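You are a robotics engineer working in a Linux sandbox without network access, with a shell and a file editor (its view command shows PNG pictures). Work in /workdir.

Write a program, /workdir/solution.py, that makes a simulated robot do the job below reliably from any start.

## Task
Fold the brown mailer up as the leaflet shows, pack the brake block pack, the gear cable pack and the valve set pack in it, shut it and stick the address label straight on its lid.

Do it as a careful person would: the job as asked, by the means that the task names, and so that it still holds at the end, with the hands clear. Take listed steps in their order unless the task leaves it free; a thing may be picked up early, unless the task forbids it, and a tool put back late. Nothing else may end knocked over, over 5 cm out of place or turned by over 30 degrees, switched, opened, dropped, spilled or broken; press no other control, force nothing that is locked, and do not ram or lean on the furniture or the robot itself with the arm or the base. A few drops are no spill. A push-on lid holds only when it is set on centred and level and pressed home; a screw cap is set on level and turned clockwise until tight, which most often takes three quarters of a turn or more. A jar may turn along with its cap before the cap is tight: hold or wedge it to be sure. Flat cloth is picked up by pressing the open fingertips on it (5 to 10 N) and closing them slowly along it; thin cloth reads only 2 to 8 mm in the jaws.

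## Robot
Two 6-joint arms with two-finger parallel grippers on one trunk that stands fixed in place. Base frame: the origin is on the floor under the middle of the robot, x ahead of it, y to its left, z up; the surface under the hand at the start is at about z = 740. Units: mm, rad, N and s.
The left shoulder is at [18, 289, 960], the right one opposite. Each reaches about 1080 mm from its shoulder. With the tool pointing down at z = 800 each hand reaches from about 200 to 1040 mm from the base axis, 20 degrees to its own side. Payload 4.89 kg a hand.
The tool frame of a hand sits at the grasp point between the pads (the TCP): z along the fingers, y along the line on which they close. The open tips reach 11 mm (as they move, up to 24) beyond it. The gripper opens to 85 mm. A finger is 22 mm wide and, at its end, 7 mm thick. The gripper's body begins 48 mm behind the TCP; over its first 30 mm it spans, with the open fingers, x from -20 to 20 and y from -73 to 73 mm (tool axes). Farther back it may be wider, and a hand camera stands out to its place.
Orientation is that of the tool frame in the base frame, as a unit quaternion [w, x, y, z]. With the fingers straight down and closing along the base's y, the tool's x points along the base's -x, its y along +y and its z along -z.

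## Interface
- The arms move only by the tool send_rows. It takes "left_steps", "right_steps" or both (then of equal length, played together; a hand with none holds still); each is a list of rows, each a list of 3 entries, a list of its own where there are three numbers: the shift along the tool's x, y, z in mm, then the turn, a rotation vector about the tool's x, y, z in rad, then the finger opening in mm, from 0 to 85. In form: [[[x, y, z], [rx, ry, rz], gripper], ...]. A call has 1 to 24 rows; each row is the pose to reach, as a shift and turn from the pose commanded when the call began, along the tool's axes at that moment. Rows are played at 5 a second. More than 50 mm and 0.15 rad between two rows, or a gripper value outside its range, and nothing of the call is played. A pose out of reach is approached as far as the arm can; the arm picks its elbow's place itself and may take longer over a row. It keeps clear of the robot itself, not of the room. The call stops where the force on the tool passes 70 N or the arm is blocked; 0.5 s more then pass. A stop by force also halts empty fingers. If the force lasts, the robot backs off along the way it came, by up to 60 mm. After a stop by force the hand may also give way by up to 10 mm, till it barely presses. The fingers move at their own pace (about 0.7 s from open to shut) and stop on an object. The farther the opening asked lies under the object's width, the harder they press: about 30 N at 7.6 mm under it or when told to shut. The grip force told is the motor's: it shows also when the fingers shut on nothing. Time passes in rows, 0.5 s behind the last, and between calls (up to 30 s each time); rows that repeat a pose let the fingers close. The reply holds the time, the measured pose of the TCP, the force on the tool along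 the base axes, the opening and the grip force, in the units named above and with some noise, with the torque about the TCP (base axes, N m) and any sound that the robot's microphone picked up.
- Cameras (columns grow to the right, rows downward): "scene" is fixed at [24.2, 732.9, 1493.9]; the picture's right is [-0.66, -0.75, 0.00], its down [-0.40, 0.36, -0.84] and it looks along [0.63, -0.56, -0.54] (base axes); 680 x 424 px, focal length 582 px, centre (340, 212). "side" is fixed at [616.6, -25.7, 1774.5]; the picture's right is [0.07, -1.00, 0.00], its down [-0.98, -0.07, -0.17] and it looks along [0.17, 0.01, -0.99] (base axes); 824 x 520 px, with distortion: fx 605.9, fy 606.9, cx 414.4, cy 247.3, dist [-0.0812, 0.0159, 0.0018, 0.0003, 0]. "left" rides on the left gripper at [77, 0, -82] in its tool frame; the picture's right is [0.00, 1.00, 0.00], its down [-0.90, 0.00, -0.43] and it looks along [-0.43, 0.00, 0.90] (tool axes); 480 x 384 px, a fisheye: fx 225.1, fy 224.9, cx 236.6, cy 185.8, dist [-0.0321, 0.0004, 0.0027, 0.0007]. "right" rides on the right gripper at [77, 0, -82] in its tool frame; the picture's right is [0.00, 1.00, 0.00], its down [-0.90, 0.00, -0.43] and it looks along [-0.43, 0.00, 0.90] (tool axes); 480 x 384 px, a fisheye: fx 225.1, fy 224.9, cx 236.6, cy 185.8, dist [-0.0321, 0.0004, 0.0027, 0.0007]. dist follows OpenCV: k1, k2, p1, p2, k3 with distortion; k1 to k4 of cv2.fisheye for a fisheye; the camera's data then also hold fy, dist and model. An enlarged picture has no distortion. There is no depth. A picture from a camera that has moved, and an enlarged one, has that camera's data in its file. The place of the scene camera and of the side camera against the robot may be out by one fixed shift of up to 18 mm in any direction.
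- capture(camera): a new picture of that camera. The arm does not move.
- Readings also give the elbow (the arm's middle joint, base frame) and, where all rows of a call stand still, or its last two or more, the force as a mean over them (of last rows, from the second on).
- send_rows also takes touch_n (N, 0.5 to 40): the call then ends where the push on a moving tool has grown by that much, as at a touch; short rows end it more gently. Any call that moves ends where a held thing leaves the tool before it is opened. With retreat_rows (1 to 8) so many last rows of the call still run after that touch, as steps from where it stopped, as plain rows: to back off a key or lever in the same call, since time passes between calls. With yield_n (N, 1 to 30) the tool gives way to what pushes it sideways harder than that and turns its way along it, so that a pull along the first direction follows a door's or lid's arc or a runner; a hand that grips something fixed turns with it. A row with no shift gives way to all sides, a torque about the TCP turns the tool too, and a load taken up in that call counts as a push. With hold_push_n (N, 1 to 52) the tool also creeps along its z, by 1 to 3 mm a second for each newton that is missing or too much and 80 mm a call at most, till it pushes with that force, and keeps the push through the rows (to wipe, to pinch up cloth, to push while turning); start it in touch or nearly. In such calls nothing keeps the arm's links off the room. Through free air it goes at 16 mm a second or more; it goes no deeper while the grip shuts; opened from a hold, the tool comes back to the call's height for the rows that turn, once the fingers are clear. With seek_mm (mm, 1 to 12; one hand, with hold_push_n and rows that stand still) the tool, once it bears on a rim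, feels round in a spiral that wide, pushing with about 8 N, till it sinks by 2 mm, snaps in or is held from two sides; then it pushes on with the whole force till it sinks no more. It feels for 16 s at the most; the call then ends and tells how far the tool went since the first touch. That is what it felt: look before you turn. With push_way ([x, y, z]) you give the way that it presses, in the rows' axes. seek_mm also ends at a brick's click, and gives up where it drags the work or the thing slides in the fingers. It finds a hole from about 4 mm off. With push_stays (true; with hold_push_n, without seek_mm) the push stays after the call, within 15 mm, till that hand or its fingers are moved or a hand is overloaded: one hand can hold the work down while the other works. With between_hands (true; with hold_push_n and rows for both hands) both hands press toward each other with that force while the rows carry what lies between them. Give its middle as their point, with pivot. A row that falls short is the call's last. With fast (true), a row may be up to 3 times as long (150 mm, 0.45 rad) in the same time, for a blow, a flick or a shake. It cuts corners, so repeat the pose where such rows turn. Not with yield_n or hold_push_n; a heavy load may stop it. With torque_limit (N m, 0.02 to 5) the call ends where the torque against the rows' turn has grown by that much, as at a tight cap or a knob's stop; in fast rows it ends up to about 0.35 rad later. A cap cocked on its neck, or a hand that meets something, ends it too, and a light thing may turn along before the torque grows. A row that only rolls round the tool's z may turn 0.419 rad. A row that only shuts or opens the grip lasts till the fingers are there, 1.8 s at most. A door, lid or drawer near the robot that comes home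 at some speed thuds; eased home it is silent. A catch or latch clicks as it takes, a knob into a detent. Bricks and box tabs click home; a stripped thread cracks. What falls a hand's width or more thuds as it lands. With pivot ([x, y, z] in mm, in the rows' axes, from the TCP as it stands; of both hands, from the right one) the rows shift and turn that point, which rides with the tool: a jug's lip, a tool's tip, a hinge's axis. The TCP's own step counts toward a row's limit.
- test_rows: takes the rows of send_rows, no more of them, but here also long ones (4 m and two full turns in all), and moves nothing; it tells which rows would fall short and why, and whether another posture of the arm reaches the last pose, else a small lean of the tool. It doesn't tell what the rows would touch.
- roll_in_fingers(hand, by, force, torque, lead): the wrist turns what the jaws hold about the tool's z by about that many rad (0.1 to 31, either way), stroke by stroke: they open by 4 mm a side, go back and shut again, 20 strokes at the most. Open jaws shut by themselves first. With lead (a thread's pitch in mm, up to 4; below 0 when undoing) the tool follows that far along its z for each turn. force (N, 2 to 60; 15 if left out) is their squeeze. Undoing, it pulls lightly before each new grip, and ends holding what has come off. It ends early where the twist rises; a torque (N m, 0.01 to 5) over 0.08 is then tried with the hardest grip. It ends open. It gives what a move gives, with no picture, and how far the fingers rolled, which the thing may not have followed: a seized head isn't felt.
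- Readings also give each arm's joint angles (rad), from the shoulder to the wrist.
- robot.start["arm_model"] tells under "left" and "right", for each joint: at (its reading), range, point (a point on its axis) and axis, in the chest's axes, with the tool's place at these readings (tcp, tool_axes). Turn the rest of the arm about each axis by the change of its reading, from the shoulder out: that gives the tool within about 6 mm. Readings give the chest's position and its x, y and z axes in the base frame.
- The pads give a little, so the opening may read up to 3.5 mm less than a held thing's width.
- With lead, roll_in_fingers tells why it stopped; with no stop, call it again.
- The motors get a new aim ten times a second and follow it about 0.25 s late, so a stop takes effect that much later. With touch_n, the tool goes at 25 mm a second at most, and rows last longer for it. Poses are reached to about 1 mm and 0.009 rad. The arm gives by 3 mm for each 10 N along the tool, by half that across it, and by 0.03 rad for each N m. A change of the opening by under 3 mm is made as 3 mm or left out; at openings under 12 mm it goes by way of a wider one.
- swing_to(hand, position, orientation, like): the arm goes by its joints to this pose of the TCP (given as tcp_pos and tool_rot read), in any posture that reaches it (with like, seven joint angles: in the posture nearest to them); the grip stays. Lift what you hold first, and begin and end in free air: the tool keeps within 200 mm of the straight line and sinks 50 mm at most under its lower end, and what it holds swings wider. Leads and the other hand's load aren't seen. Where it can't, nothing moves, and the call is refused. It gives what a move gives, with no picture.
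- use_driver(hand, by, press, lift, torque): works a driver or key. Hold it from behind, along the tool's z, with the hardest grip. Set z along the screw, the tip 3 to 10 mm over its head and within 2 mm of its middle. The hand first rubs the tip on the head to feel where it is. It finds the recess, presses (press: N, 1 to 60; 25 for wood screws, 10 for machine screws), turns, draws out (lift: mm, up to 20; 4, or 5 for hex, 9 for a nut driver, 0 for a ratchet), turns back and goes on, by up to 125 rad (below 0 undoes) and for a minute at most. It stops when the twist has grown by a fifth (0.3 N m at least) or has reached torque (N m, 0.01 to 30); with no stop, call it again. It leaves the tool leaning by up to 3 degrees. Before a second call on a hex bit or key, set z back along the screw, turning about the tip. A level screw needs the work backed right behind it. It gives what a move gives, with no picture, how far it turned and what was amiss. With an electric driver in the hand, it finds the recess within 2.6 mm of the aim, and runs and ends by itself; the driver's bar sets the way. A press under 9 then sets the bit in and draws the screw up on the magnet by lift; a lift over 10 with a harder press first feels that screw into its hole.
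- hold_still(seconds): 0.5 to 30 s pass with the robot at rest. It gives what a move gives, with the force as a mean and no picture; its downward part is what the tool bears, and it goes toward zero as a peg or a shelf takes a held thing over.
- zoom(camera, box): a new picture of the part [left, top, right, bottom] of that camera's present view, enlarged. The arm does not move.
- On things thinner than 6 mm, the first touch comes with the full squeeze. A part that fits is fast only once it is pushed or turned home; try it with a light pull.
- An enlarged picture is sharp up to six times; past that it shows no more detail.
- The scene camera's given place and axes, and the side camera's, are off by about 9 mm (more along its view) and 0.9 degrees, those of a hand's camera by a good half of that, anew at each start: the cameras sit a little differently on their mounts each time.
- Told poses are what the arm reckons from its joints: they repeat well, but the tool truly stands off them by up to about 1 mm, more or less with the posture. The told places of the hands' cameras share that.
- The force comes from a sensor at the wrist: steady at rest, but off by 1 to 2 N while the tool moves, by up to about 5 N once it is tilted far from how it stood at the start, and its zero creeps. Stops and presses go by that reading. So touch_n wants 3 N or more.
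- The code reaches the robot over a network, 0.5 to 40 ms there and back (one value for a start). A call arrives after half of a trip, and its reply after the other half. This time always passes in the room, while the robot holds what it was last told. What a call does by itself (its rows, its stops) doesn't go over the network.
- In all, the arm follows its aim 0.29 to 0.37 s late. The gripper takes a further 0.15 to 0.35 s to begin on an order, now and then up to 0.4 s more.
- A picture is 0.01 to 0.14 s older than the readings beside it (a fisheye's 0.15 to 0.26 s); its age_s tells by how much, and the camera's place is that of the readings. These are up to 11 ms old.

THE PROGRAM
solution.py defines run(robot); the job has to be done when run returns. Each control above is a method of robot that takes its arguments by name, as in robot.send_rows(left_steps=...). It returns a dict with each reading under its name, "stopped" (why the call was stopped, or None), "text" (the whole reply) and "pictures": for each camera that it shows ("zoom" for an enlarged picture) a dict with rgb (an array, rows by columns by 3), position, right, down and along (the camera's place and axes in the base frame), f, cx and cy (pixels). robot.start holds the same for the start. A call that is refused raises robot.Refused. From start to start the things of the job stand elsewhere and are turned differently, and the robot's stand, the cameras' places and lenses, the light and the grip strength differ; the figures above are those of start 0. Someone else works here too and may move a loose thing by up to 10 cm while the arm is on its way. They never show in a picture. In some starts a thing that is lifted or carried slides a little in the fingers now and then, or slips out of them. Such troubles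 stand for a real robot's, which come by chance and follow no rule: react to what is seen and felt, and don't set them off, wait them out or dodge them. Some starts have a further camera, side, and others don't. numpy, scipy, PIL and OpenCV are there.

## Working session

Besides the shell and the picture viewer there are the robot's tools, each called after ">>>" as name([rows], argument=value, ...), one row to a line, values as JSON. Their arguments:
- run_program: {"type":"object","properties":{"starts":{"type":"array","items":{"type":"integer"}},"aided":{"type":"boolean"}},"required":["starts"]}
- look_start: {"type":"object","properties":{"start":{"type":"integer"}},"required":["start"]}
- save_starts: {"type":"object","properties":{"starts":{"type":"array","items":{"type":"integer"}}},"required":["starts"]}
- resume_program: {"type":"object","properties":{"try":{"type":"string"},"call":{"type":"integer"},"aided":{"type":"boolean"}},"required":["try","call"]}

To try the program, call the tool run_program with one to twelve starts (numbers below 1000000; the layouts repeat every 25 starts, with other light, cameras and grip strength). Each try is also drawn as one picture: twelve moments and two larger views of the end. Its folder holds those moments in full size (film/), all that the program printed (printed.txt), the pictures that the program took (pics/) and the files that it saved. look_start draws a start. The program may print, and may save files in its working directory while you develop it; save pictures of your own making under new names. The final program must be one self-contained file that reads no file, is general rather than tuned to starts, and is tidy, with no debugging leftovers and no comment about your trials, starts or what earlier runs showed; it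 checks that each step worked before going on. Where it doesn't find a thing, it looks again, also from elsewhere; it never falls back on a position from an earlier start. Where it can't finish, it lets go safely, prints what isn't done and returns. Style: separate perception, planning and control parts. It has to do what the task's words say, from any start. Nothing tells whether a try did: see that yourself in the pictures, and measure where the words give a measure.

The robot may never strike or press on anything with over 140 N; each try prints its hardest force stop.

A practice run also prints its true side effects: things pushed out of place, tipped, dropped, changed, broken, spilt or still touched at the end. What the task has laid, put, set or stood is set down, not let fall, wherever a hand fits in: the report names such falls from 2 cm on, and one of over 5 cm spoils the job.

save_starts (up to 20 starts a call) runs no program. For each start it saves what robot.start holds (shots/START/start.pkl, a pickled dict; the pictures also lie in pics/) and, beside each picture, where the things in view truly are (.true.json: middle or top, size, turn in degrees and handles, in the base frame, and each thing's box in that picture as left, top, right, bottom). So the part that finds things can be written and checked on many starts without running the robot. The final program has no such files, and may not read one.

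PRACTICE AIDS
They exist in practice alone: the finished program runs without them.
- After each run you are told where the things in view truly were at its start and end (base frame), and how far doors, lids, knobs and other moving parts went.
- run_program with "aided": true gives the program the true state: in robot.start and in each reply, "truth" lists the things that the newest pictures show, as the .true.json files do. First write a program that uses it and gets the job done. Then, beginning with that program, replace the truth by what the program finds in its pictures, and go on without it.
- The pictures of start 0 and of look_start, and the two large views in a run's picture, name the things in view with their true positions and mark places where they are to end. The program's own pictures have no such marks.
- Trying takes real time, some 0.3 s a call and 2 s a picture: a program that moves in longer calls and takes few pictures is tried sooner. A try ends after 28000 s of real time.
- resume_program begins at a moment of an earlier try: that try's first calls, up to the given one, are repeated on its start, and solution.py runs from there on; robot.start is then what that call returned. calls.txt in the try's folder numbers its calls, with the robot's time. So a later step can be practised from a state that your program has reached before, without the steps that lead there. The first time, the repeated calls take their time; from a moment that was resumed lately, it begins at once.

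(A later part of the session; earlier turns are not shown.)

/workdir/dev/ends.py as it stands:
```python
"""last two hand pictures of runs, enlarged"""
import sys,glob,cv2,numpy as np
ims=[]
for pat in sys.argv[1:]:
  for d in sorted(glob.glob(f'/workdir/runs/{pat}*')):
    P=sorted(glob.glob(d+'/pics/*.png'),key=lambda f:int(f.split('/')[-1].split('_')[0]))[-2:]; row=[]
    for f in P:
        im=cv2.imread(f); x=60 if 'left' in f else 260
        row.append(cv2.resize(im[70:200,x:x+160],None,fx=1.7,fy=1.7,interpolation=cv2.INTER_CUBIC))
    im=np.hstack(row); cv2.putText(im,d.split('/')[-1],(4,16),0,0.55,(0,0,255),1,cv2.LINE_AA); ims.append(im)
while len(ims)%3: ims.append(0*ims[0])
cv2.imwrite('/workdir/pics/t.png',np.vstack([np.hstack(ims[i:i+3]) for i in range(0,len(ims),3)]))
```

View /workdir/pics/t.png

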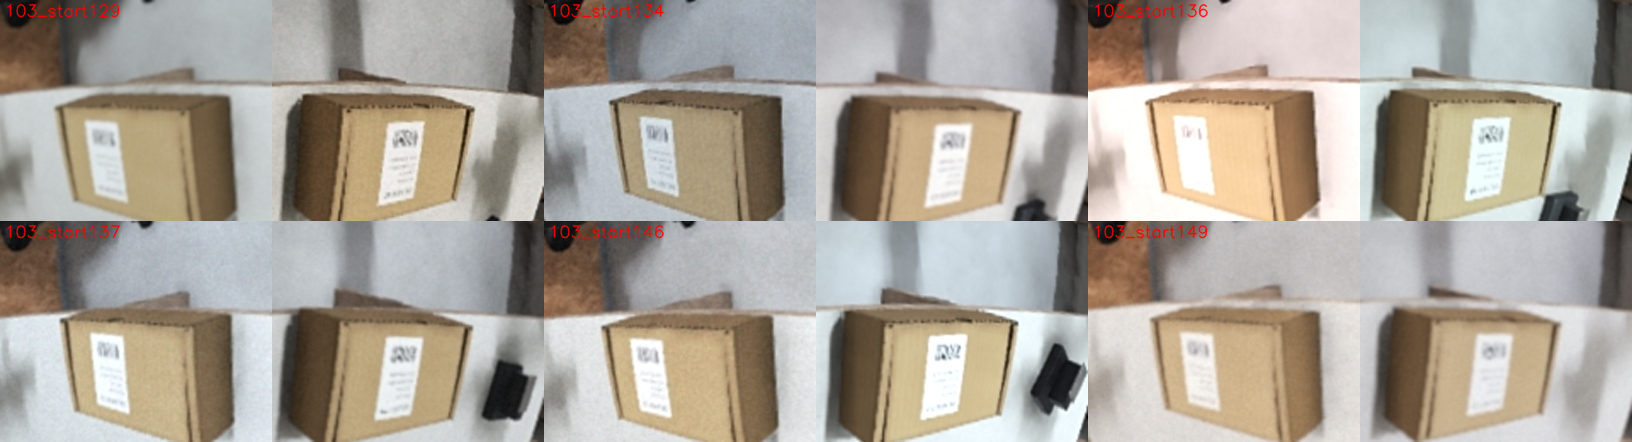

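>>> run_program(starts=[1000,2026,3052,4078,5105,6131,7157,8183])

```text
start 1000: the program ran to its end; ended at 849 s after 367 calls; force stops 0; side effects: none; picture: runs/104_start1000/film.png
truly, at the start (base frame, mm): brown mailer middle [746.0, -34.0, 741.0], turned -92.0 degrees; brake block pack middle [907.0, -230.0, 749.0], turned -174.0 degrees; brown mailer inside top [750.0, -34.0, 743.0], turned -92.0 degrees; gear cable pack middle [697.0, -347.0, 748.0], turned 96.0 degrees; valve set pack middle [807.0, -354.0, 748.0], turned -116.0 degrees; address label middle [879.0, 333.0, 800.0], turned -57.0 degrees; brown mailer left inner wall middle [752.0, 154.0, 741.0], turned to 0.0 degrees (shut 90.0, open 0.0); brown mailer left front ear middle [668.0, 82.0, 741.0], turned to -0.0 degrees (shut 90.0, open 0.0); brown mailer left wall top middle [751.0, 122.0, 741.0], turned to 0.0 degrees (shut 90.0, open 0.0); brown mailer left outer wall middle [750.0, 89.0, 741.0], turned to -0.0 degrees (shut 90.0, open 0.0); brown mailer left back ear middle [832.0, 77.0, 741.0], turned to 0.0 degrees (shut 90.0, open 0.0); brown mailer front wall middle [663.0, -31.0, 741.0], turned to 0.0 degrees (shut 90.0, open 0.0); brown mailer right front ear middle [660.0, -145.0, 741.0], turned to -0.0 degrees (shut 90.0, open 0.0); brown mailer right inner wall middle [740.0, -222.0, 741.0], turned to 0.0 degrees (shut 90.0, open 0.0); brown mailer right wall top middle [741.0, -190.0, 741.0], turned to 0.0 degrees (shut 90.0, open 0.0); label stand middle [906.0, 350.0, 770.0], turned -57.0 degrees
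truly, at the end (base frame, mm): brown mailer middle [651.0, 18.0, 741.0], turned -90.0 degrees; brake block pack middle [659.0, 63.0, 752.0], turned 180.0 degrees; brown mailer inside top [655.0, 18.0, 743.0], turned -90.0 degrees; gear cable pack middle [658.0, -29.0, 751.0], turned 0.0 degrees; valve set pack middle [659.0, 18.0, 751.0], turned 180.0 degrees; address label middle [650.0, 0.0, 800.0], turned -90.0 degrees; brown mailer left wall top middle [651.0, 108.0, 800.0], turned to 92.8 degrees (shut 90.0, open 0.0); brown mailer right wall top middle [651.0, -73.0, 800.0], turned to 93.5 degrees (shut 90.0, open 0.0); brown mailer left outer wall middle [651.0, 111.0, 771.0], turned to 89.5 degrees (shut 90.0, open 0.0); brown mailer right outer wall middle [651.0, -76.0, 771.0], turned to 89.5 degrees (shut 90.0, open 0.0); brown mailer left front ear middle [620.0, 108.0, 770.0], turned to 89.5 degrees (shut 90.0, open 0.0); brown mailer right front ear middle [620.0, -72.0, 770.0], turned to 89.5 degrees (shut 90.0, open 0.0); brown mailer right lid wing middle [652.0, -65.0, 777.0], turned to 89.0 degrees (shut 90.0, open 0.0); brown mailer left lid wing middle [652.0, 99.0, 777.0], turned to 92.6 degrees (shut 90.0, open 0.0); brown mailer left inner wall middle [651.0, 104.0, 771.0], turned to 86.5 degrees (shut 90.0, open 0.0); brown mailer right inner wall middle [651.0, -69.0, 771.0], turned to 85.8 degrees (shut 90.0, open 0.0)
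truly, parts that move: brown mailer left inner wall turns from 90 (shut) to 0 (open) degrees: 0 at the start, 0 to 99.6 on the way, 86.5 at the end; brown mailer left front ear turns from 90 (shut) to 0 (open) degrees: -0 at the start, -76.3 to 157.1 on the way, 89.5 at the end; brown mailer left wall top turns from 90 (shut) to 0 (open) degrees: 0 at the start, -0.6 to 99.6 on the way, 92.8 at the end; brown mailer left outer wall turns from 90 (shut) to 0 (open) degrees: -0 at the start, -0 to 90.4 on the way, 89.5 at the end; brown mailer left back ear turns from 90 (shut) to 0 (open) degrees: 0 at the start, -20.3 to 148.9 on the way, 89.5 at the end; brown mailer front wall turns from 90 (shut) to 0 (open) degrees: 0 at the start, 0 to 160.5 on the way, 89.3 at the end; brown mailer right front ear turns from 90 (shut) to 0 (open) degrees: -0 at the start, -76.3 to 155.1 on the way, 89.5 at the end; brown mailer right inner wall turns from 90 (shut) to 0 (open) degrees: 0 at the start, 0 to 99.7 on the way, 85.8 at the end
The mailer is folded, packed, shut and labelled.

start 2026: the program ran to its end; ended at 861 s after 371 calls; force stops 0; side effects: none; picture: runs/104_start2026/film.png
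truly, at the start (base frame, mm): brown mailer middle [717.0, 28.0, 741.0], turned -91.0 degrees; brake block pack middle [856.0, -219.0, 749.0], turned -95.0 degrees; brown mailer inside top [721.0, 28.0, 743.0], turned -91.0 degrees; gear cable pack middle [743.0, -317.0, 748.0], turned 106.0 degrees; valve set pack middle [935.0, -322.0, 748.0], turned 75.0 degrees; address label middle [708.0, 331.0, 800.0], turned -59.0 degrees; brown mailer right inner wall middle [713.0, -160.0, 741.0], turned to 0.0 degrees (shut 90.0, open 0.0); brown mailer right wall top middle [714.0, -128.0, 741.0], turned to 0.0 degrees (shut 90.0, open 0.0); brown mailer right front ear middle [632.0, -84.0, 741.0], turned to -0.0 degrees (shut 90.0, open 0.0); brown mailer right outer wall middle [714.0, -95.0, 741.0], turned to -0.0 degrees (shut 90.0, open 0.0); brown mailer right back ear middle [797.0, -87.0, 741.0], turned to 0.0 degrees (shut 90.0, open 0.0); brown mailer left front ear middle [637.0, 143.0, 741.0], turned to -0.0 degrees (shut 90.0, open 0.0); brown mailer front wall middle [633.0, 30.0, 741.0], turned to 0.0 degrees (shut 90.0, open 0.0); brown mailer left wall top middle [720.0, 184.0, 741.0], turned to 0.0 degrees (shut 90.0, open 0.0); brown mailer left outer wall middle [719.0, 151.0, 741.0], turned to -0.0 degrees (shut 90.0, open 0.0); brown mailer left inner wall middle [720.0, 216.0, 741.0], turned to 0.0 degrees (shut 90.0, open 0.0)
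truly, at the end (base frame, mm): brown mailer middle [649.0, 32.0, 741.0], turned -91.0 degrees; brake block pack middle [654.0, 80.0, 752.0], turned 179.0 degrees; brown mailer inside top [653.0, 31.0, 743.0], turned -91.0 degrees; gear cable pack middle [652.0, -14.0, 751.0], turned -1.0 degrees; valve set pack middle [653.0, 35.0, 751.0], turned -2.0 degrees; address label middle [647.0, 13.0, 800.0], turned -91.0 degrees; brown mailer right wall top middle [648.0, -59.0, 800.0], turned to 94.0 degrees (shut 90.0, open 0.0); brown mailer left wall top middle [651.0, 122.0, 800.0], turned to 93.0 degrees (shut 90.0, open 0.0); label stand middle [735.0, 347.0, 770.0], turned -59.0 degrees; brown mailer right outer wall middle [648.0, -62.0, 771.0], turned to 89.6 degrees (shut 90.0, open 0.0); brown mailer right front ear middle [617.0, -58.0, 770.0], turned to 89.5 degrees (shut 90.0, open 0.0); brown mailer left outer wall middle [651.0, 125.0, 771.0], turned to 89.5 degrees (shut 90.0, open 0.0); brown mailer left front ear middle [620.0, 122.0, 770.0], turned to 89.5 degrees (shut 90.0, open 0.0); brown mailer right lid wing middle [649.0, -51.0, 777.0], turned to 89.2 degrees (shut 90.0, open 0.0); brown mailer right inner wall middle [648.0, -55.0, 771.0], turned to 85.3 degrees (shut 90.0, open 0.0); brown mailer left lid wing middle [652.0, 114.0, 777.0], turned to 89.5 degrees (shut 90.0, open 0.0)
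truly, parts that move: brown mailer right inner wall turns from 90 (shut) to 0 (open) degrees: 0 at the start, 0 to 99.5 on the way, 85.3 at the end; brown mailer right wall top turns from 90 (shut) to 0 (open) degrees: 0 at the start, -0.1 to 98 on the way, 94 at the end; brown mailer right front ear turns from 90 (shut) to 0 (open) degrees: -0 at the start, -74.8 to 154.6 on the way, 89.5 at the end; brown mailer right outer wall turns from 90 (shut) to 0 (open) degrees: -0 at the start, -0 to 90.4 on the way, 89.6 at the end; brown mailer right back ear turns from 90 (shut) to 0 (open) degrees: 0 at the start, -20.1 to 149.5 on the way, 89.5 at the end; brown mailer left front ear turns from 90 (shut) to 0 (open) degrees: -0 at the start, -74.8 to 155.7 on the way, 89.5 at the end; brown mailer front wall turns from 90 (shut) to 0 (open) degrees: 0 at the start, 0 to 160.1 on the way, 89.3 at the end; brown mailer left wall top turns from 90 (shut) to 0 (open) degrees: 0 at the start, -0.7 to 99.6 on the way, 93 at the end
The mailer is folded, packed, shut and labelled.

start 3052: the program ran to its end; ended at 855 s after 368 calls; force stops 0; side effects: none; picture: runs/104_start3052/film.png
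truly, at the start (base frame, mm): brown mailer middle [797.0, -62.0, 741.0], turned -118.0 degrees; brake block pack middle [892.0, -415.0, 749.0], turned -70.0 degrees; brown mailer inside top [801.0, -64.0, 743.0], turned -118.0 degrees; gear cable pack middle [794.0, -433.0, 748.0], turned -41.0 degrees; valve set pack middle [761.0, -323.0, 748.0], turned -52.0 degrees; address label middle [806.0, 297.0, 800.0], turned -120.0 degrees; brown mailer front wall middle [724.0, -24.0, 741.0], turned to 0.0 degrees (shut 90.0, open 0.0); brown mailer left front ear middle [777.0, 77.0, 741.0], turned to -0.0 degrees (shut 90.0, open 0.0); brown mailer right front ear middle [672.0, -125.0, 741.0], turned to -0.0 degrees (shut 90.0, open 0.0); brown mailer right inner wall middle [710.0, -229.0, 741.0], turned to 0.0 degrees (shut 90.0, open 0.0); brown mailer left outer wall middle [854.0, 47.0, 741.0], turned to -0.0 degrees (shut 90.0, open 0.0); brown mailer left wall top middle [870.0, 76.0, 741.0], turned to 0.0 degrees (shut 90.0, open 0.0); brown mailer right wall top middle [725.0, -200.0, 741.0], turned to 0.0 degrees (shut 90.0, open 0.0); brown mailer left inner wall middle [885.0, 104.0, 741.0], turned to 0.0 degrees (shut 90.0, open 0.0); brown mailer right outer wall middle [740.0, -171.0, 741.0], turned to -0.0 degrees (shut 90.0, open 0.0); label stand middle [834.0, 282.0, 770.0], turned -120.0 degrees
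truly, at the end (base frame, mm): brown mailer middle [656.0, -2.0, 741.0], turned -90.0 degrees; brake block pack middle [664.0, 47.0, 752.0], turned 0.0 degrees; brown mailer inside top [660.0, -2.0, 743.0], turned -90.0 degrees; gear cable pack middle [662.0, -45.0, 751.0], turned 1.0 degrees; valve set pack middle [663.0, 3.0, 751.0], turned 1.0 degrees; address label middle [655.0, -17.0, 800.0], turned -90.0 degrees; brown mailer right wall top middle [655.0, -92.0, 800.0], turned to 94.0 degrees (shut 90.0, open 0.0); brown mailer left wall top middle [656.0, 89.0, 800.0], turned to 92.7 degrees (shut 90.0, open 0.0); brown mailer right outer wall middle [655.0, -95.0, 771.0], turned to 89.6 degrees (shut 90.0, open 0.0); brown mailer right front ear middle [624.0, -92.0, 770.0], turned to 89.5 degrees (shut 90.0, open 0.0); brown mailer left outer wall middle [656.0, 92.0, 771.0], turned to 89.5 degrees (shut 90.0, open 0.0); brown mailer left front ear middle [625.0, 89.0, 770.0], turned to 89.5 degrees (shut 90.0, open 0.0); brown mailer right lid wing middle [656.0, -83.0, 777.0], turned to 90.4 degrees (shut 90.0, open 0.0); brown mailer right inner wall middle [655.0, -88.0, 771.0], turned to 85.3 degrees (shut 90.0, open 0.0); brown mailer left lid wing middle [657.0, 81.0, 777.0], turned to 89.7 degrees (shut 90.0, open 0.0); brown mailer left inner wall middle [656.0, 85.0, 771.0], turned to 86.6 degrees (shut 90.0, open 0.0)
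truly, parts that move: brown mailer front wall turns from 90 (shut) to 0 (open) degrees: 0 at the start, 0 to 160.5 on the way, 89.3 at the end; brown mailer left front ear turns from 90 (shut) to 0 (open) degrees: -0 at the start, -76.3 to 155.1 on the way, 89.5 at the end; brown mailer right front ear turns from 90 (shut) to 0 (open) degrees: -0 at the start, -76.3 to 154.1 on the way, 89.5 at the end; brown mailer right inner wall turns from 90 (shut) to 0 (open) degrees: 0 at the start, 0 to 99.6 on the way, 85.3 at the end; brown mailer left outer wall turns from 90 (shut) to 0 (open) degrees: -0 at the start, -0 to 90.4 on the way, 89.5 at the end; brown mailer left wall top turns from 90 (shut) to 0 (open) degrees: 0 at the start, -0.7 to 99.6 on the way, 92.7 at the end; brown mailer right wall top turns from 90 (shut) to 0 (open) degrees: 0 at the start, 0 to 98.4 on the way, 94 at the end; brown mailer left inner wall turns from 90 (shut) to 0 (open) degrees: 0 at the start, 0 to 105 on the way, 86.6 at the end
The mailer is folded, packed, shut and labelled.

start 4078: the program ran to its end; ended at 851 s after 373 calls; force stops 0; side effects: none; picture: runs/104_start4078/film.png
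truly, at the start (base frame, mm): brown mailer middle [724.0, 15.0, 741.0], turned -62.0 degrees; brake block pack middle [864.0, -202.0, 749.0], turned 42.0 degrees; brown mailer inside top [727.0, 16.0, 743.0], turned -62.0 degrees; gear cable pack middle [732.0, -263.0, 748.0], turned -80.0 degrees; valve set pack middle [851.0, -383.0, 748.0], turned -29.0 degrees; address label middle [833.0, 302.0, 800.0], turned -65.0 degrees; brown mailer left inner wall middle [635.0, 181.0, 741.0], turned to 0.0 degrees (shut 90.0, open 0.0); brown mailer left front ear middle [598.0, 76.0, 741.0], turned to -0.0 degrees (shut 90.0, open 0.0); brown mailer left wall top middle [650.0, 152.0, 741.0], turned to 0.0 degrees (shut 90.0, open 0.0); brown mailer left outer wall middle [666.0, 123.0, 741.0], turned to -0.0 degrees (shut 90.0, open 0.0); brown mailer left back ear middle [743.0, 154.0, 741.0], turned to 0.0 degrees (shut 90.0, open 0.0); brown mailer right front ear middle [705.0, -124.0, 741.0], turned to -0.0 degrees (shut 90.0, open 0.0); brown mailer right inner wall middle [812.0, -151.0, 741.0], turned to 0.0 degrees (shut 90.0, open 0.0); brown mailer front wall middle [650.0, -25.0, 741.0], turned to 0.0 degrees (shut 90.0, open 0.0); brown mailer right wall top middle [797.0, -123.0, 741.0], turned to 0.0 degrees (shut 90.0, open 0.0); brown mailer right outer wall middle [782.0, -94.0, 741.0], turned to -0.0 degrees (shut 90.0, open 0.0)
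truly, at the end (base frame, mm): brown mailer middle [654.0, 50.0, 741.0], turned -90.0 degrees; brake block pack middle [661.0, 97.0, 752.0], turned -1.0 degrees; brown mailer inside top [658.0, 50.0, 743.0], turned -90.0 degrees; gear cable pack middle [663.0, 6.0, 751.0], turned 180.0 degrees; valve set pack middle [660.0, 53.0, 751.0], turned 2.0 degrees; address label middle [652.0, 32.0, 800.0], turned -90.0 degrees; brown mailer left wall top middle [654.0, 141.0, 800.0], turned to 93.0 degrees (shut 90.0, open 0.0); brown mailer right wall top middle [655.0, -40.0, 800.0], turned to 94.6 degrees (shut 90.0, open 0.0); brown mailer left outer wall middle [654.0, 144.0, 771.0], turned to 89.5 degrees (shut 90.0, open 0.0); brown mailer left front ear middle [623.0, 140.0, 770.0], turned to 89.5 degrees (shut 90.0, open 0.0); brown mailer right outer wall middle [655.0, -43.0, 771.0], turned to 89.6 degrees (shut 90.0, open 0.0); brown mailer right front ear middle [624.0, -40.0, 770.0], turned to 89.5 degrees (shut 90.0, open 0.0); brown mailer left lid wing middle [655.0, 132.0, 777.0], turned to 91.8 degrees (shut 90.0, open 0.0); brown mailer right lid wing middle [656.0, -32.0, 777.0], turned to 89.0 degrees (shut 90.0, open 0.0); brown mailer left inner wall middle [654.0, 137.0, 771.0], turned to 86.3 degrees (shut 90.0, open 0.0); brown mailer right inner wall middle [655.0, -36.0, 771.0], turned to 84.7 degrees (shut 90.0, open 0.0)
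truly, parts that move: brown mailer left inner wall turns from 90 (shut) to 0 (open) degrees: 0 at the start, 0 to 101.1 on the way, 86.3 at the end; brown mailer left front ear turns from 90 (shut) to 0 (open) degrees: -0 at the start, -75.5 to 155.3 on the way, 89.5 at the end; brown mailer left wall top turns from 90 (shut) to 0 (open) degrees: 0 at the start, -0.7 to 99.5 on the way, 93 at the end; brown mailer left outer wall turns from 90 (shut) to 0 (open) degrees: -0 at the start, -0 to 90.4 on the way, 89.5 at the end; brown mailer left back ear turns from 90 (shut) to 0 (open) degrees: 0 at the start, -20.7 to 150.7 on the way, 89.5 at the end; brown mailer right front ear turns from 90 (shut) to 0 (open) degrees: -0 at the start, -75.5 to 155.4 on the way, 89.5 at the end; brown mailer right inner wall turns from 90 (shut) to 0 (open) degrees: 0 at the start, 0 to 100 on the way, 84.7 at the end; brown mailer front wall turns from 90 (shut) to 0 (open) degrees: 0 at the start, 0 to 160.3 on the way, 89.3 at the end
The mailer is folded, packed, shut and labelled.

start 5105: the program ran to its end; ended at 935 s after 437 calls; force stops 0; side effects: none; picture: runs/104_start5105/film.png
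truly, at the start (base frame, mm): brown mailer middle [709.0, 27.0, 741.0], turned -100.0 degrees; brake block pack middle [703.0, -271.0, 749.0], turned -157.0 degrees; brown mailer inside top [713.0, 26.0, 743.0], turned -100.0 degrees; gear cable pack middle [833.0, -318.0, 748.0], turned -115.0 degrees; valve set pack middle [857.0, -177.0, 748.0], turned -11.0 degrees; address label middle [660.0, 330.0, 800.0], turned -100.0 degrees; brown mailer left front ear middle [647.0, 153.0, 741.0], turned to -0.0 degrees (shut 90.0, open 0.0); brown mailer front wall middle [627.0, 41.0, 741.0], turned to 0.0 degrees (shut 90.0, open 0.0); brown mailer right inner wall middle [678.0, -158.0, 741.0], turned to 0.0 degrees (shut 90.0, open 0.0); brown mailer right wall top middle [683.0, -127.0, 741.0], turned to 0.0 degrees (shut 90.0, open 0.0); brown mailer right front ear middle [609.0, -71.0, 741.0], turned to -0.0 degrees (shut 90.0, open 0.0); brown mailer left outer wall middle [729.0, 148.0, 741.0], turned to -0.0 degrees (shut 90.0, open 0.0); brown mailer left wall top middle [735.0, 181.0, 741.0], turned to 0.0 degrees (shut 90.0, open 0.0); brown mailer right outer wall middle [689.0, -94.0, 741.0], turned to -0.0 degrees (shut 90.0, open 0.0); brown mailer left inner wall middle [740.0, 213.0, 741.0], turned to 0.0 degrees (shut 90.0, open 0.0); label stand middle [691.0, 324.0, 770.0], turned -100.0 degrees
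truly, at the end (base frame, mm): brown mailer middle [653.0, 19.0, 741.0], turned -89.0 degrees; brake block pack middle [658.0, 67.0, 752.0], turned -180.0 degrees; brown mailer inside top [657.0, 19.0, 743.0], turned -89.0 degrees; gear cable pack middle [658.0, -26.0, 751.0], turned -179.0 degrees; valve set pack middle [660.0, 24.0, 751.0], turned 1.0 degrees; address label middle [653.0, 3.0, 800.0], turned -90.0 degrees; label stand middle [691.0, 324.0, 770.0], turned -100.0 degrees; brown mailer right wall top middle [654.0, -71.0, 800.0], turned to 93.1 degrees (shut 90.0, open 0.0); brown mailer left wall top middle [652.0, 109.0, 800.0], turned to 93.3 degrees (shut 90.0, open 0.0); brown mailer right outer wall middle [654.0, -74.0, 771.0], turned to 89.5 degrees (shut 90.0, open 0.0); brown mailer right front ear middle [624.0, -71.0, 770.0], turned to 89.5 degrees (shut 90.0, open 0.0); brown mailer left outer wall middle [652.0, 113.0, 771.0], turned to 89.5 degrees (shut 90.0, open 0.0); brown mailer left front ear middle [622.0, 109.0, 770.0], turned to 89.5 degrees (shut 90.0, open 0.0); brown mailer right lid wing middle [655.0, -63.0, 777.0], turned to 89.1 degrees (shut 90.0, open 0.0); brown mailer right inner wall middle [654.0, -67.0, 771.0], turned to 86.2 degrees (shut 90.0, open 0.0); brown mailer left lid wing middle [653.0, 101.0, 777.0], turned to 90.6 degrees (shut 90.0, open 0.0)
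truly, parts that move: brown mailer left front ear turns from 90 (shut) to 0 (open) degrees: -0 at the start, -75.3 to 156.1 on the way, 89.5 at the end; brown mailer front wall turns from 90 (shut) to 0 (open) degrees: 0 at the start, 0 to 160.2 on the way, 89.3 at the end; brown mailer right inner wall turns from 90 (shut) to 0 (open) degrees: 0 at the start, 0 to 100 on the way, 86.2 at the end; brown mailer right wall top turns from 90 (shut) to 0 (open) degrees: 0 at the start, 0 to 97.7 on the way, 93.1 at the end; brown mailer right front ear turns from 90 (shut) to 0 (open) degrees: -0 at the start, -75.3 to 156 on the way, 89.5 at the end; brown mailer left outer wall turns from 90 (shut) to 0 (open) degrees: -0 at the start, -0 to 90.4 on the way, 89.5 at the end; brown mailer left wall top turns from 90 (shut) to 0 (open) degrees: 0 at the start, -0.8 to 99.6 on the way, 93.3 at the end; brown mailer right outer wall turns from 90 (shut) to 0 (open) degrees: -0 at the start, -0.1 to 90.4 on the way, 89.5 at the end
The mailer is folded, packed, shut and labelled.

start 6131: the program ran to its end; ended at 863 s after 382 calls; force stops 0; side effects: none; picture: runs/104_start6131/film.png
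truly, at the start (base frame, mm): brown mailer middle [697.0, 26.0, 741.0], turned -86.0 degrees; brake block pack middle [763.0, -378.0, 749.0], turned 19.0 degrees; brown mailer inside top [701.0, 26.0, 743.0], turned -86.0 degrees; gear cable pack middle [801.0, -207.0, 748.0], turned 67.0 degrees; valve set pack middle [665.0, -258.0, 748.0], turned -179.0 degrees; address label middle [896.0, 270.0, 800.0], turned -64.0 degrees; brown mailer left inner wall middle [685.0, 213.0, 741.0], turned to 0.0 degrees (shut 90.0, open 0.0); brown mailer left wall top middle [687.0, 181.0, 741.0], turned to 0.0 degrees (shut 90.0, open 0.0); brown mailer left outer wall middle [689.0, 148.0, 741.0], turned to -0.0 degrees (shut 90.0, open 0.0); brown mailer left back ear middle [772.0, 144.0, 741.0], turned to 0.0 degrees (shut 90.0, open 0.0); label stand middle [925.0, 285.0, 770.0], turned -64.0 degrees; brown mailer left front ear middle [608.0, 134.0, 741.0], turned to -0.0 degrees (shut 90.0, open 0.0); brown mailer left lid wing middle [856.0, 140.0, 741.0], turned to 0.0 degrees (shut 90.0, open 0.0); brown mailer right inner wall middle [710.0, -162.0, 741.0], turned to 0.0 degrees (shut 90.0, open 0.0); brown mailer back wall middle [781.0, 31.0, 741.0], turned to -0.0 degrees (shut 90.0, open 0.0); brown mailer right front ear middle [623.0, -93.0, 741.0], turned to -0.0 degrees (shut 90.0, open 0.0)
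truly, at the end (base frame, mm): brown mailer middle [651.0, 42.0, 741.0], turned -90.0 degrees; brake block pack middle [657.0, 89.0, 752.0], turned 0.0 degrees; brown mailer inside top [655.0, 42.0, 743.0], turned -90.0 degrees; gear cable pack middle [658.0, -3.0, 751.0], turned 0.0 degrees; valve set pack middle [657.0, 45.0, 751.0], turned 180.0 degrees; address label middle [650.0, 26.0, 800.0], turned -90.0 degrees; brown mailer right wall top middle [651.0, -48.0, 800.0], turned to 93.9 degrees (shut 90.0, open 0.0); brown mailer left wall top middle [652.0, 132.0, 800.0], turned to 93.6 degrees (shut 90.0, open 0.0); brown mailer right outer wall middle [651.0, -52.0, 771.0], turned to 89.6 degrees (shut 90.0, open 0.0); brown mailer right front ear middle [620.0, -48.0, 770.0], turned to 89.5 degrees (shut 90.0, open 0.0); brown mailer left outer wall middle [652.0, 135.0, 771.0], turned to 89.5 degrees (shut 90.0, open 0.0); brown mailer left front ear middle [621.0, 132.0, 770.0], turned to 89.5 degrees (shut 90.0, open 0.0); brown mailer right lid wing middle [652.0, -41.0, 777.0], turned to 89.3 degrees (shut 90.0, open 0.0); brown mailer left lid wing middle [653.0, 124.0, 777.0], turned to 90.0 degrees (shut 90.0, open 0.0); brown mailer right inner wall middle [651.0, -45.0, 771.0], turned to 85.3 degrees (shut 90.0, open 0.0); brown mailer left inner wall middle [652.0, 128.0, 771.0], turned to 85.6 degrees (shut 90.0, open 0.0)
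truly, parts that move: brown mailer left inner wall turns from 90 (shut) to 0 (open) degrees: 0 at the start, -0.2 to 101 on the way, 85.6 at the end; brown mailer left wall top turns from 90 (shut) to 0 (open) degrees: 0 at the start, -0.8 to 99.5 on the way, 93.6 at the end; brown mailer left outer wall turns from 90 (shut) to 0 (open) degrees: -0 at the start, -0 to 90.4 on the way, 89.5 at the end; brown mailer left back ear turns from 90 (shut) to 0 (open) degrees: 0 at the start, -20.8 to 148 on the way, 89.5 at the end; brown mailer left front ear turns from 90 (shut) to 0 (open) degrees: -0 at the start, -76.9 to 156.3 on the way, 89.5 at the end; brown mailer left lid wing turns from 90 (shut) to 0 (open) degrees: 0 at the start, 0 to 158.3 on the way, 90 at the end; brown mailer right inner wall turns from 90 (shut) to 0 (open) degrees: 0 at the start, 0 to 99.7 on the way, 85.3 at the end; brown mailer back wall turns from 90 (shut) to 0 (open) degrees: -0 at the start, -0 to 147 on the way, 91 at the end
Starting a step over: stopped in row 14 (right hand): the held thing left the tool; the commanded pose is now the measured one
The mailer is folded, packed, shut and labelled.

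start 7157: the program ran to its end; ended at 879 s after 395 calls; force stops 0; side effects: none; picture: runs/104_start7157/film.png
truly, at the start (base frame, mm): brown mailer middle [741.0, 47.0, 741.0], turned -101.0 degrees; brake block pack middle [1019.0, -172.0, 749.0], turned 82.0 degrees; brown mailer inside top [745.0, 47.0, 743.0], turned -101.0 degrees; gear cable pack middle [835.0, -184.0, 748.0], turned 175.0 degrees; valve set pack middle [828.0, -316.0, 748.0], turned 113.0 degrees; address label middle [877.0, 320.0, 800.0], turned -129.0 degrees; brown mailer right inner wall middle [705.0, -137.0, 741.0], turned to 0.0 degrees (shut 90.0, open 0.0); brown mailer right wall top middle [711.0, -106.0, 741.0], turned to 0.0 degrees (shut 90.0, open 0.0); brown mailer right outer wall middle [717.0, -73.0, 741.0], turned to -0.0 degrees (shut 90.0, open 0.0); brown mailer right front ear middle [639.0, -49.0, 741.0], turned to -0.0 degrees (shut 90.0, open 0.0); brown mailer left front ear middle [682.0, 175.0, 741.0], turned to -0.0 degrees (shut 90.0, open 0.0); brown mailer right back ear middle [800.0, -80.0, 741.0], turned to 0.0 degrees (shut 90.0, open 0.0); brown mailer front wall middle [659.0, 63.0, 741.0], turned to -0.0 degrees (shut 90.0, open 0.0); brown mailer right lid wing middle [884.0, -86.0, 741.0], turned to 0.0 degrees (shut 90.0, open 0.0); brown mailer left outer wall middle [764.0, 168.0, 741.0], turned to -0.0 degrees (shut 90.0, open 0.0); brown mailer left wall top middle [770.0, 200.0, 741.0], turned to 0.0 degrees (shut 90.0, open 0.0)
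truly, at the end (base frame, mm): brown mailer middle [703.0, 60.0, 741.0], turned -91.0 degrees; brake block pack middle [709.0, 109.0, 752.0], turned -2.0 degrees; brown mailer inside top [707.0, 60.0, 743.0], turned -91.0 degrees; gear cable pack middle [708.0, 16.0, 751.0], turned 178.0 degrees; valve set pack middle [710.0, 64.0, 751.0], turned -180.0 degrees; address label middle [703.0, 43.0, 800.0], turned -91.0 degrees; brown mailer right wall top middle [701.0, -30.0, 800.0], turned to 94.2 degrees (shut 90.0, open 0.0); brown mailer left wall top middle [705.0, 150.0, 800.0], turned to 93.1 degrees (shut 90.0, open 0.0); brown mailer right outer wall middle [701.0, -34.0, 771.0], turned to 89.6 degrees (shut 90.0, open 0.0); brown mailer right front ear middle [671.0, -29.0, 770.0], turned to 89.5 degrees (shut 90.0, open 0.0); brown mailer left outer wall middle [705.0, 154.0, 771.0], turned to 89.5 degrees (shut 90.0, open 0.0); brown mailer left front ear middle [674.0, 151.0, 770.0], turned to 89.5 degrees (shut 90.0, open 0.0); brown mailer right lid wing middle [702.0, -22.0, 777.0], turned to 90.5 degrees (shut 90.0, open 0.0); brown mailer right inner wall middle [701.0, -26.0, 771.0], turned to 85.1 degrees (shut 90.0, open 0.0); brown mailer left lid wing middle [706.0, 142.0, 777.0], turned to 89.8 degrees (shut 90.0, open 0.0); brown mailer left inner wall middle [705.0, 146.0, 771.0], turned to 86.2 degrees (shut 90.0, open 0.0)
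truly, parts that move: brown mailer right inner wall turns from 90 (shut) to 0 (open) degrees: 0 at the start, 0 to 99.9 on the way, 85.1 at the end; brown mailer right wall top turns from 90 (shut) to 0 (open) degrees: 0 at the start, 0 to 98.4 on the way, 94.2 at the end; brown mailer right outer wall turns from 90 (shut) to 0 (open) degrees: -0 at the start, -0 to 90.4 on the way, 89.6 at the end; brown mailer right front ear turns from 90 (shut) to 0 (open) degrees: -0 at the start, -75.6 to 155.3 on the way, 89.5 at the end; brown mailer left front ear turns from 90 (shut) to 0 (open) degrees: -0 at the start, -75.6 to 155.5 on the way, 89.5 at the end; brown mailer right back ear turns from 90 (shut) to 0 (open) degrees: 0 at the start, -21.4 to 151.2 on the way, 89.5 at the end; brown mailer front wall turns from 90 (shut) to 0 (open) degrees: -0 at the start, -0 to 160.3 on the way, 89.3 at the end; brown mailer right lid wing turns from 90 (shut) to 0 (open) degrees: 0 at the start, 0 to 159.3 on the way, 90.5 at the end
The mailer is folded, packed, shut and labelled.

start 8183: the program ran to its end; ended at 836 s after 366 calls; force stops 0; side effects: none; picture: runs/104_start8183/film.png
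truly, at the start (base frame, mm): brown mailer middle [735.0, -37.0, 741.0], turned -104.0 degrees; brake block pack middle [689.0, -362.0, 749.0], turned -155.0 degrees; brown mailer inside top [738.0, -38.0, 743.0], turned -104.0 degrees; gear cable pack middle [864.0, -335.0, 748.0], turned 116.0 degrees; valve set pack middle [925.0, -244.0, 748.0], turned -152.0 degrees; address label middle [757.0, 385.0, 800.0], turned -116.0 degrees; brown mailer left front ear middle [683.0, 93.0, 741.0], turned to -0.0 degrees (shut 90.0, open 0.0); brown mailer left inner wall middle [781.0, 145.0, 741.0], turned to 0.0 degrees (shut 90.0, open 0.0); brown mailer left wall top middle [773.0, 114.0, 741.0], turned to 0.0 degrees (shut 90.0, open 0.0); label stand middle [786.0, 370.0, 770.0], turned -116.0 degrees; brown mailer left outer wall middle [765.0, 82.0, 741.0], turned to -0.0 degrees (shut 90.0, open 0.0); brown mailer front wall middle [654.0, -17.0, 741.0], turned to 0.0 degrees (shut 90.0, open 0.0); brown mailer left back ear middle [842.0, 53.0, 741.0], turned to 0.0 degrees (shut 90.0, open 0.0); brown mailer right inner wall middle [688.0, -219.0, 741.0], turned to 0.0 degrees (shut 90.0, open 0.0); brown mailer right wall top middle [696.0, -188.0, 741.0], turned to 0.0 degrees (shut 90.0, open 0.0); brown mailer back wall middle [816.0, -58.0, 741.0], turned to -0.0 degrees (shut 90.0, open 0.0)
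truly, at the end (base frame, mm): brown mailer middle [655.0, 11.0, 741.0], turned -90.0 degrees; brake block pack middle [661.0, 58.0, 752.0], turned -180.0 degrees; brown mailer inside top [659.0, 11.0, 743.0], turned -90.0 degrees; gear cable pack middle [663.0, -35.0, 751.0], turned -180.0 degrees; valve set pack middle [662.0, 14.0, 751.0], turned -178.0 degrees; address label middle [654.0, -7.0, 800.0], turned -90.0 degrees; brown mailer left wall top middle [655.0, 101.0, 800.0], turned to 93.2 degrees (shut 90.0, open 0.0); brown mailer right wall top middle [656.0, -79.0, 800.0], turned to 93.2 degrees (shut 90.0, open 0.0); brown mailer left outer wall middle [655.0, 104.0, 771.0], turned to 89.5 degrees (shut 90.0, open 0.0); brown mailer left front ear middle [624.0, 101.0, 770.0], turned to 89.5 degrees (shut 90.0, open 0.0); brown mailer right outer wall middle [656.0, -83.0, 771.0], turned to 89.5 degrees (shut 90.0, open 0.0); brown mailer right front ear middle [625.0, -79.0, 770.0], turned to 89.5 degrees (shut 90.0, open 0.0); brown mailer left lid wing middle [656.0, 93.0, 777.0], turned to 90.2 degrees (shut 90.0, open 0.0); brown mailer left inner wall middle [655.0, 97.0, 771.0], turned to 86.1 degrees (shut 90.0, open 0.0); brown mailer right lid wing middle [657.0, -71.0, 777.0], turned to 89.4 degrees (shut 90.0, open 0.0); brown mailer right inner wall middle [656.0, -75.0, 771.0], turned to 86.1 degrees (shut 90.0, open 0.0)
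truly, parts that move: brown mailer left front ear turns from 90 (shut) to 0 (open) degrees: -0 at the start, -76.6 to 155.7 on the way, 89.5 at the end; brown mailer left inner wall turns from 90 (shut) to 0 (open) degrees: 0 at the start, 0 to 100.6 on the way, 86.1 at the end; brown mailer left wall top turns from 90 (shut) to 0 (open) degrees: 0 at the start, -0.7 to 99.7 on the way, 93.2 at the end; brown mailer left outer wall turns from 90 (shut) to 0 (open) degrees: -0 at the start, -0 to 90.4 on the way, 89.5 at the end; brown mailer front wall turns from 90 (shut) to 0 (open) degrees: 0 at the start, 0 to 160.6 on the way, 89.3 at the end; brown mailer left back ear turns from 90 (shut) to 0 (open) degrees: 0 at the start, -20.1 to 149.3 on the way, 89.5 at the end; brown mailer right inner wall turns from 90 (shut) to 0 (open) degrees: 0 at the start, 0 to 100 on the way, 86.1 at the end; brown mailer right wall top turns from 90 (shut) to 0 (open) degrees: 0 at the start, 0 to 98.8 on the way, 93.2 at the end
The mailer is folded, packed, shut and labelled.
```

```bash
cd /workdir; python3 dev/ends.py 104; grep -n -i -E "trial|layout|earlier|debug|truth|aided|open\(|pickle|TODO|start [0-9]" solution.py | cut -c1-140; grep -n "print(" solution.py | cut -c1-150
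```

```text
519:        def misses(trial):
520:            trial_solids, trial_frames = model(trial)
521:            points = solid_points(trial_solids)
523:                                   for look, place, (chosen, edges, across) in zip(looks, trial_frames, marks)])
551:def match_print(look, middle, yaws):
666:            rough, likeness = match_print(look, shift(*stand[:2, 3], TABLE + LABEL_HEIGHT), yaws)
1914:            print(f'Starting a step over: {trouble}')
2177:            print(f'Stopped: {trouble}. Not done: {", ".join(name for name, _ in steps[index:])}.')
2181:                print(f'The hands could not be taken clear: {more}.')
2183:    print('The mailer is folded, packed, shut and labelled.')
```

View /workdir/pics/t.png

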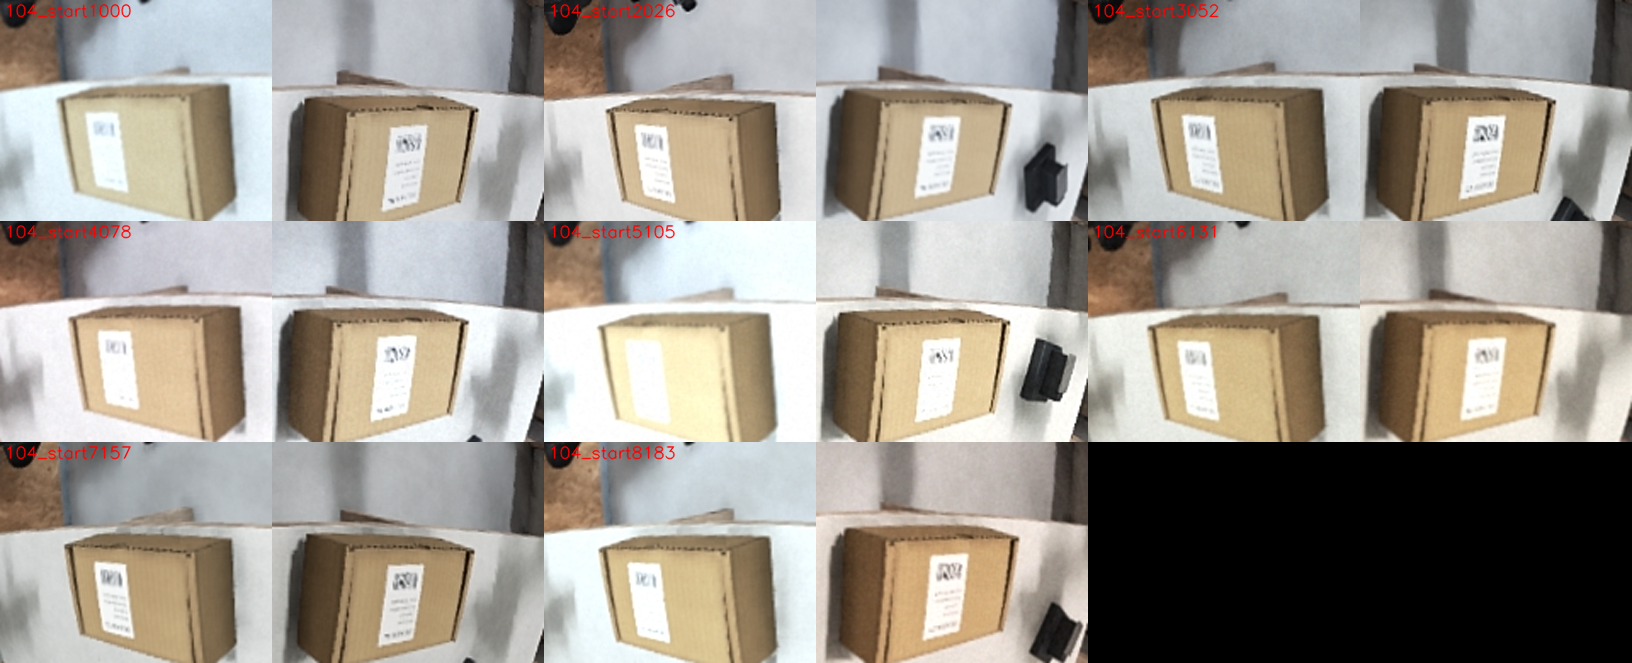

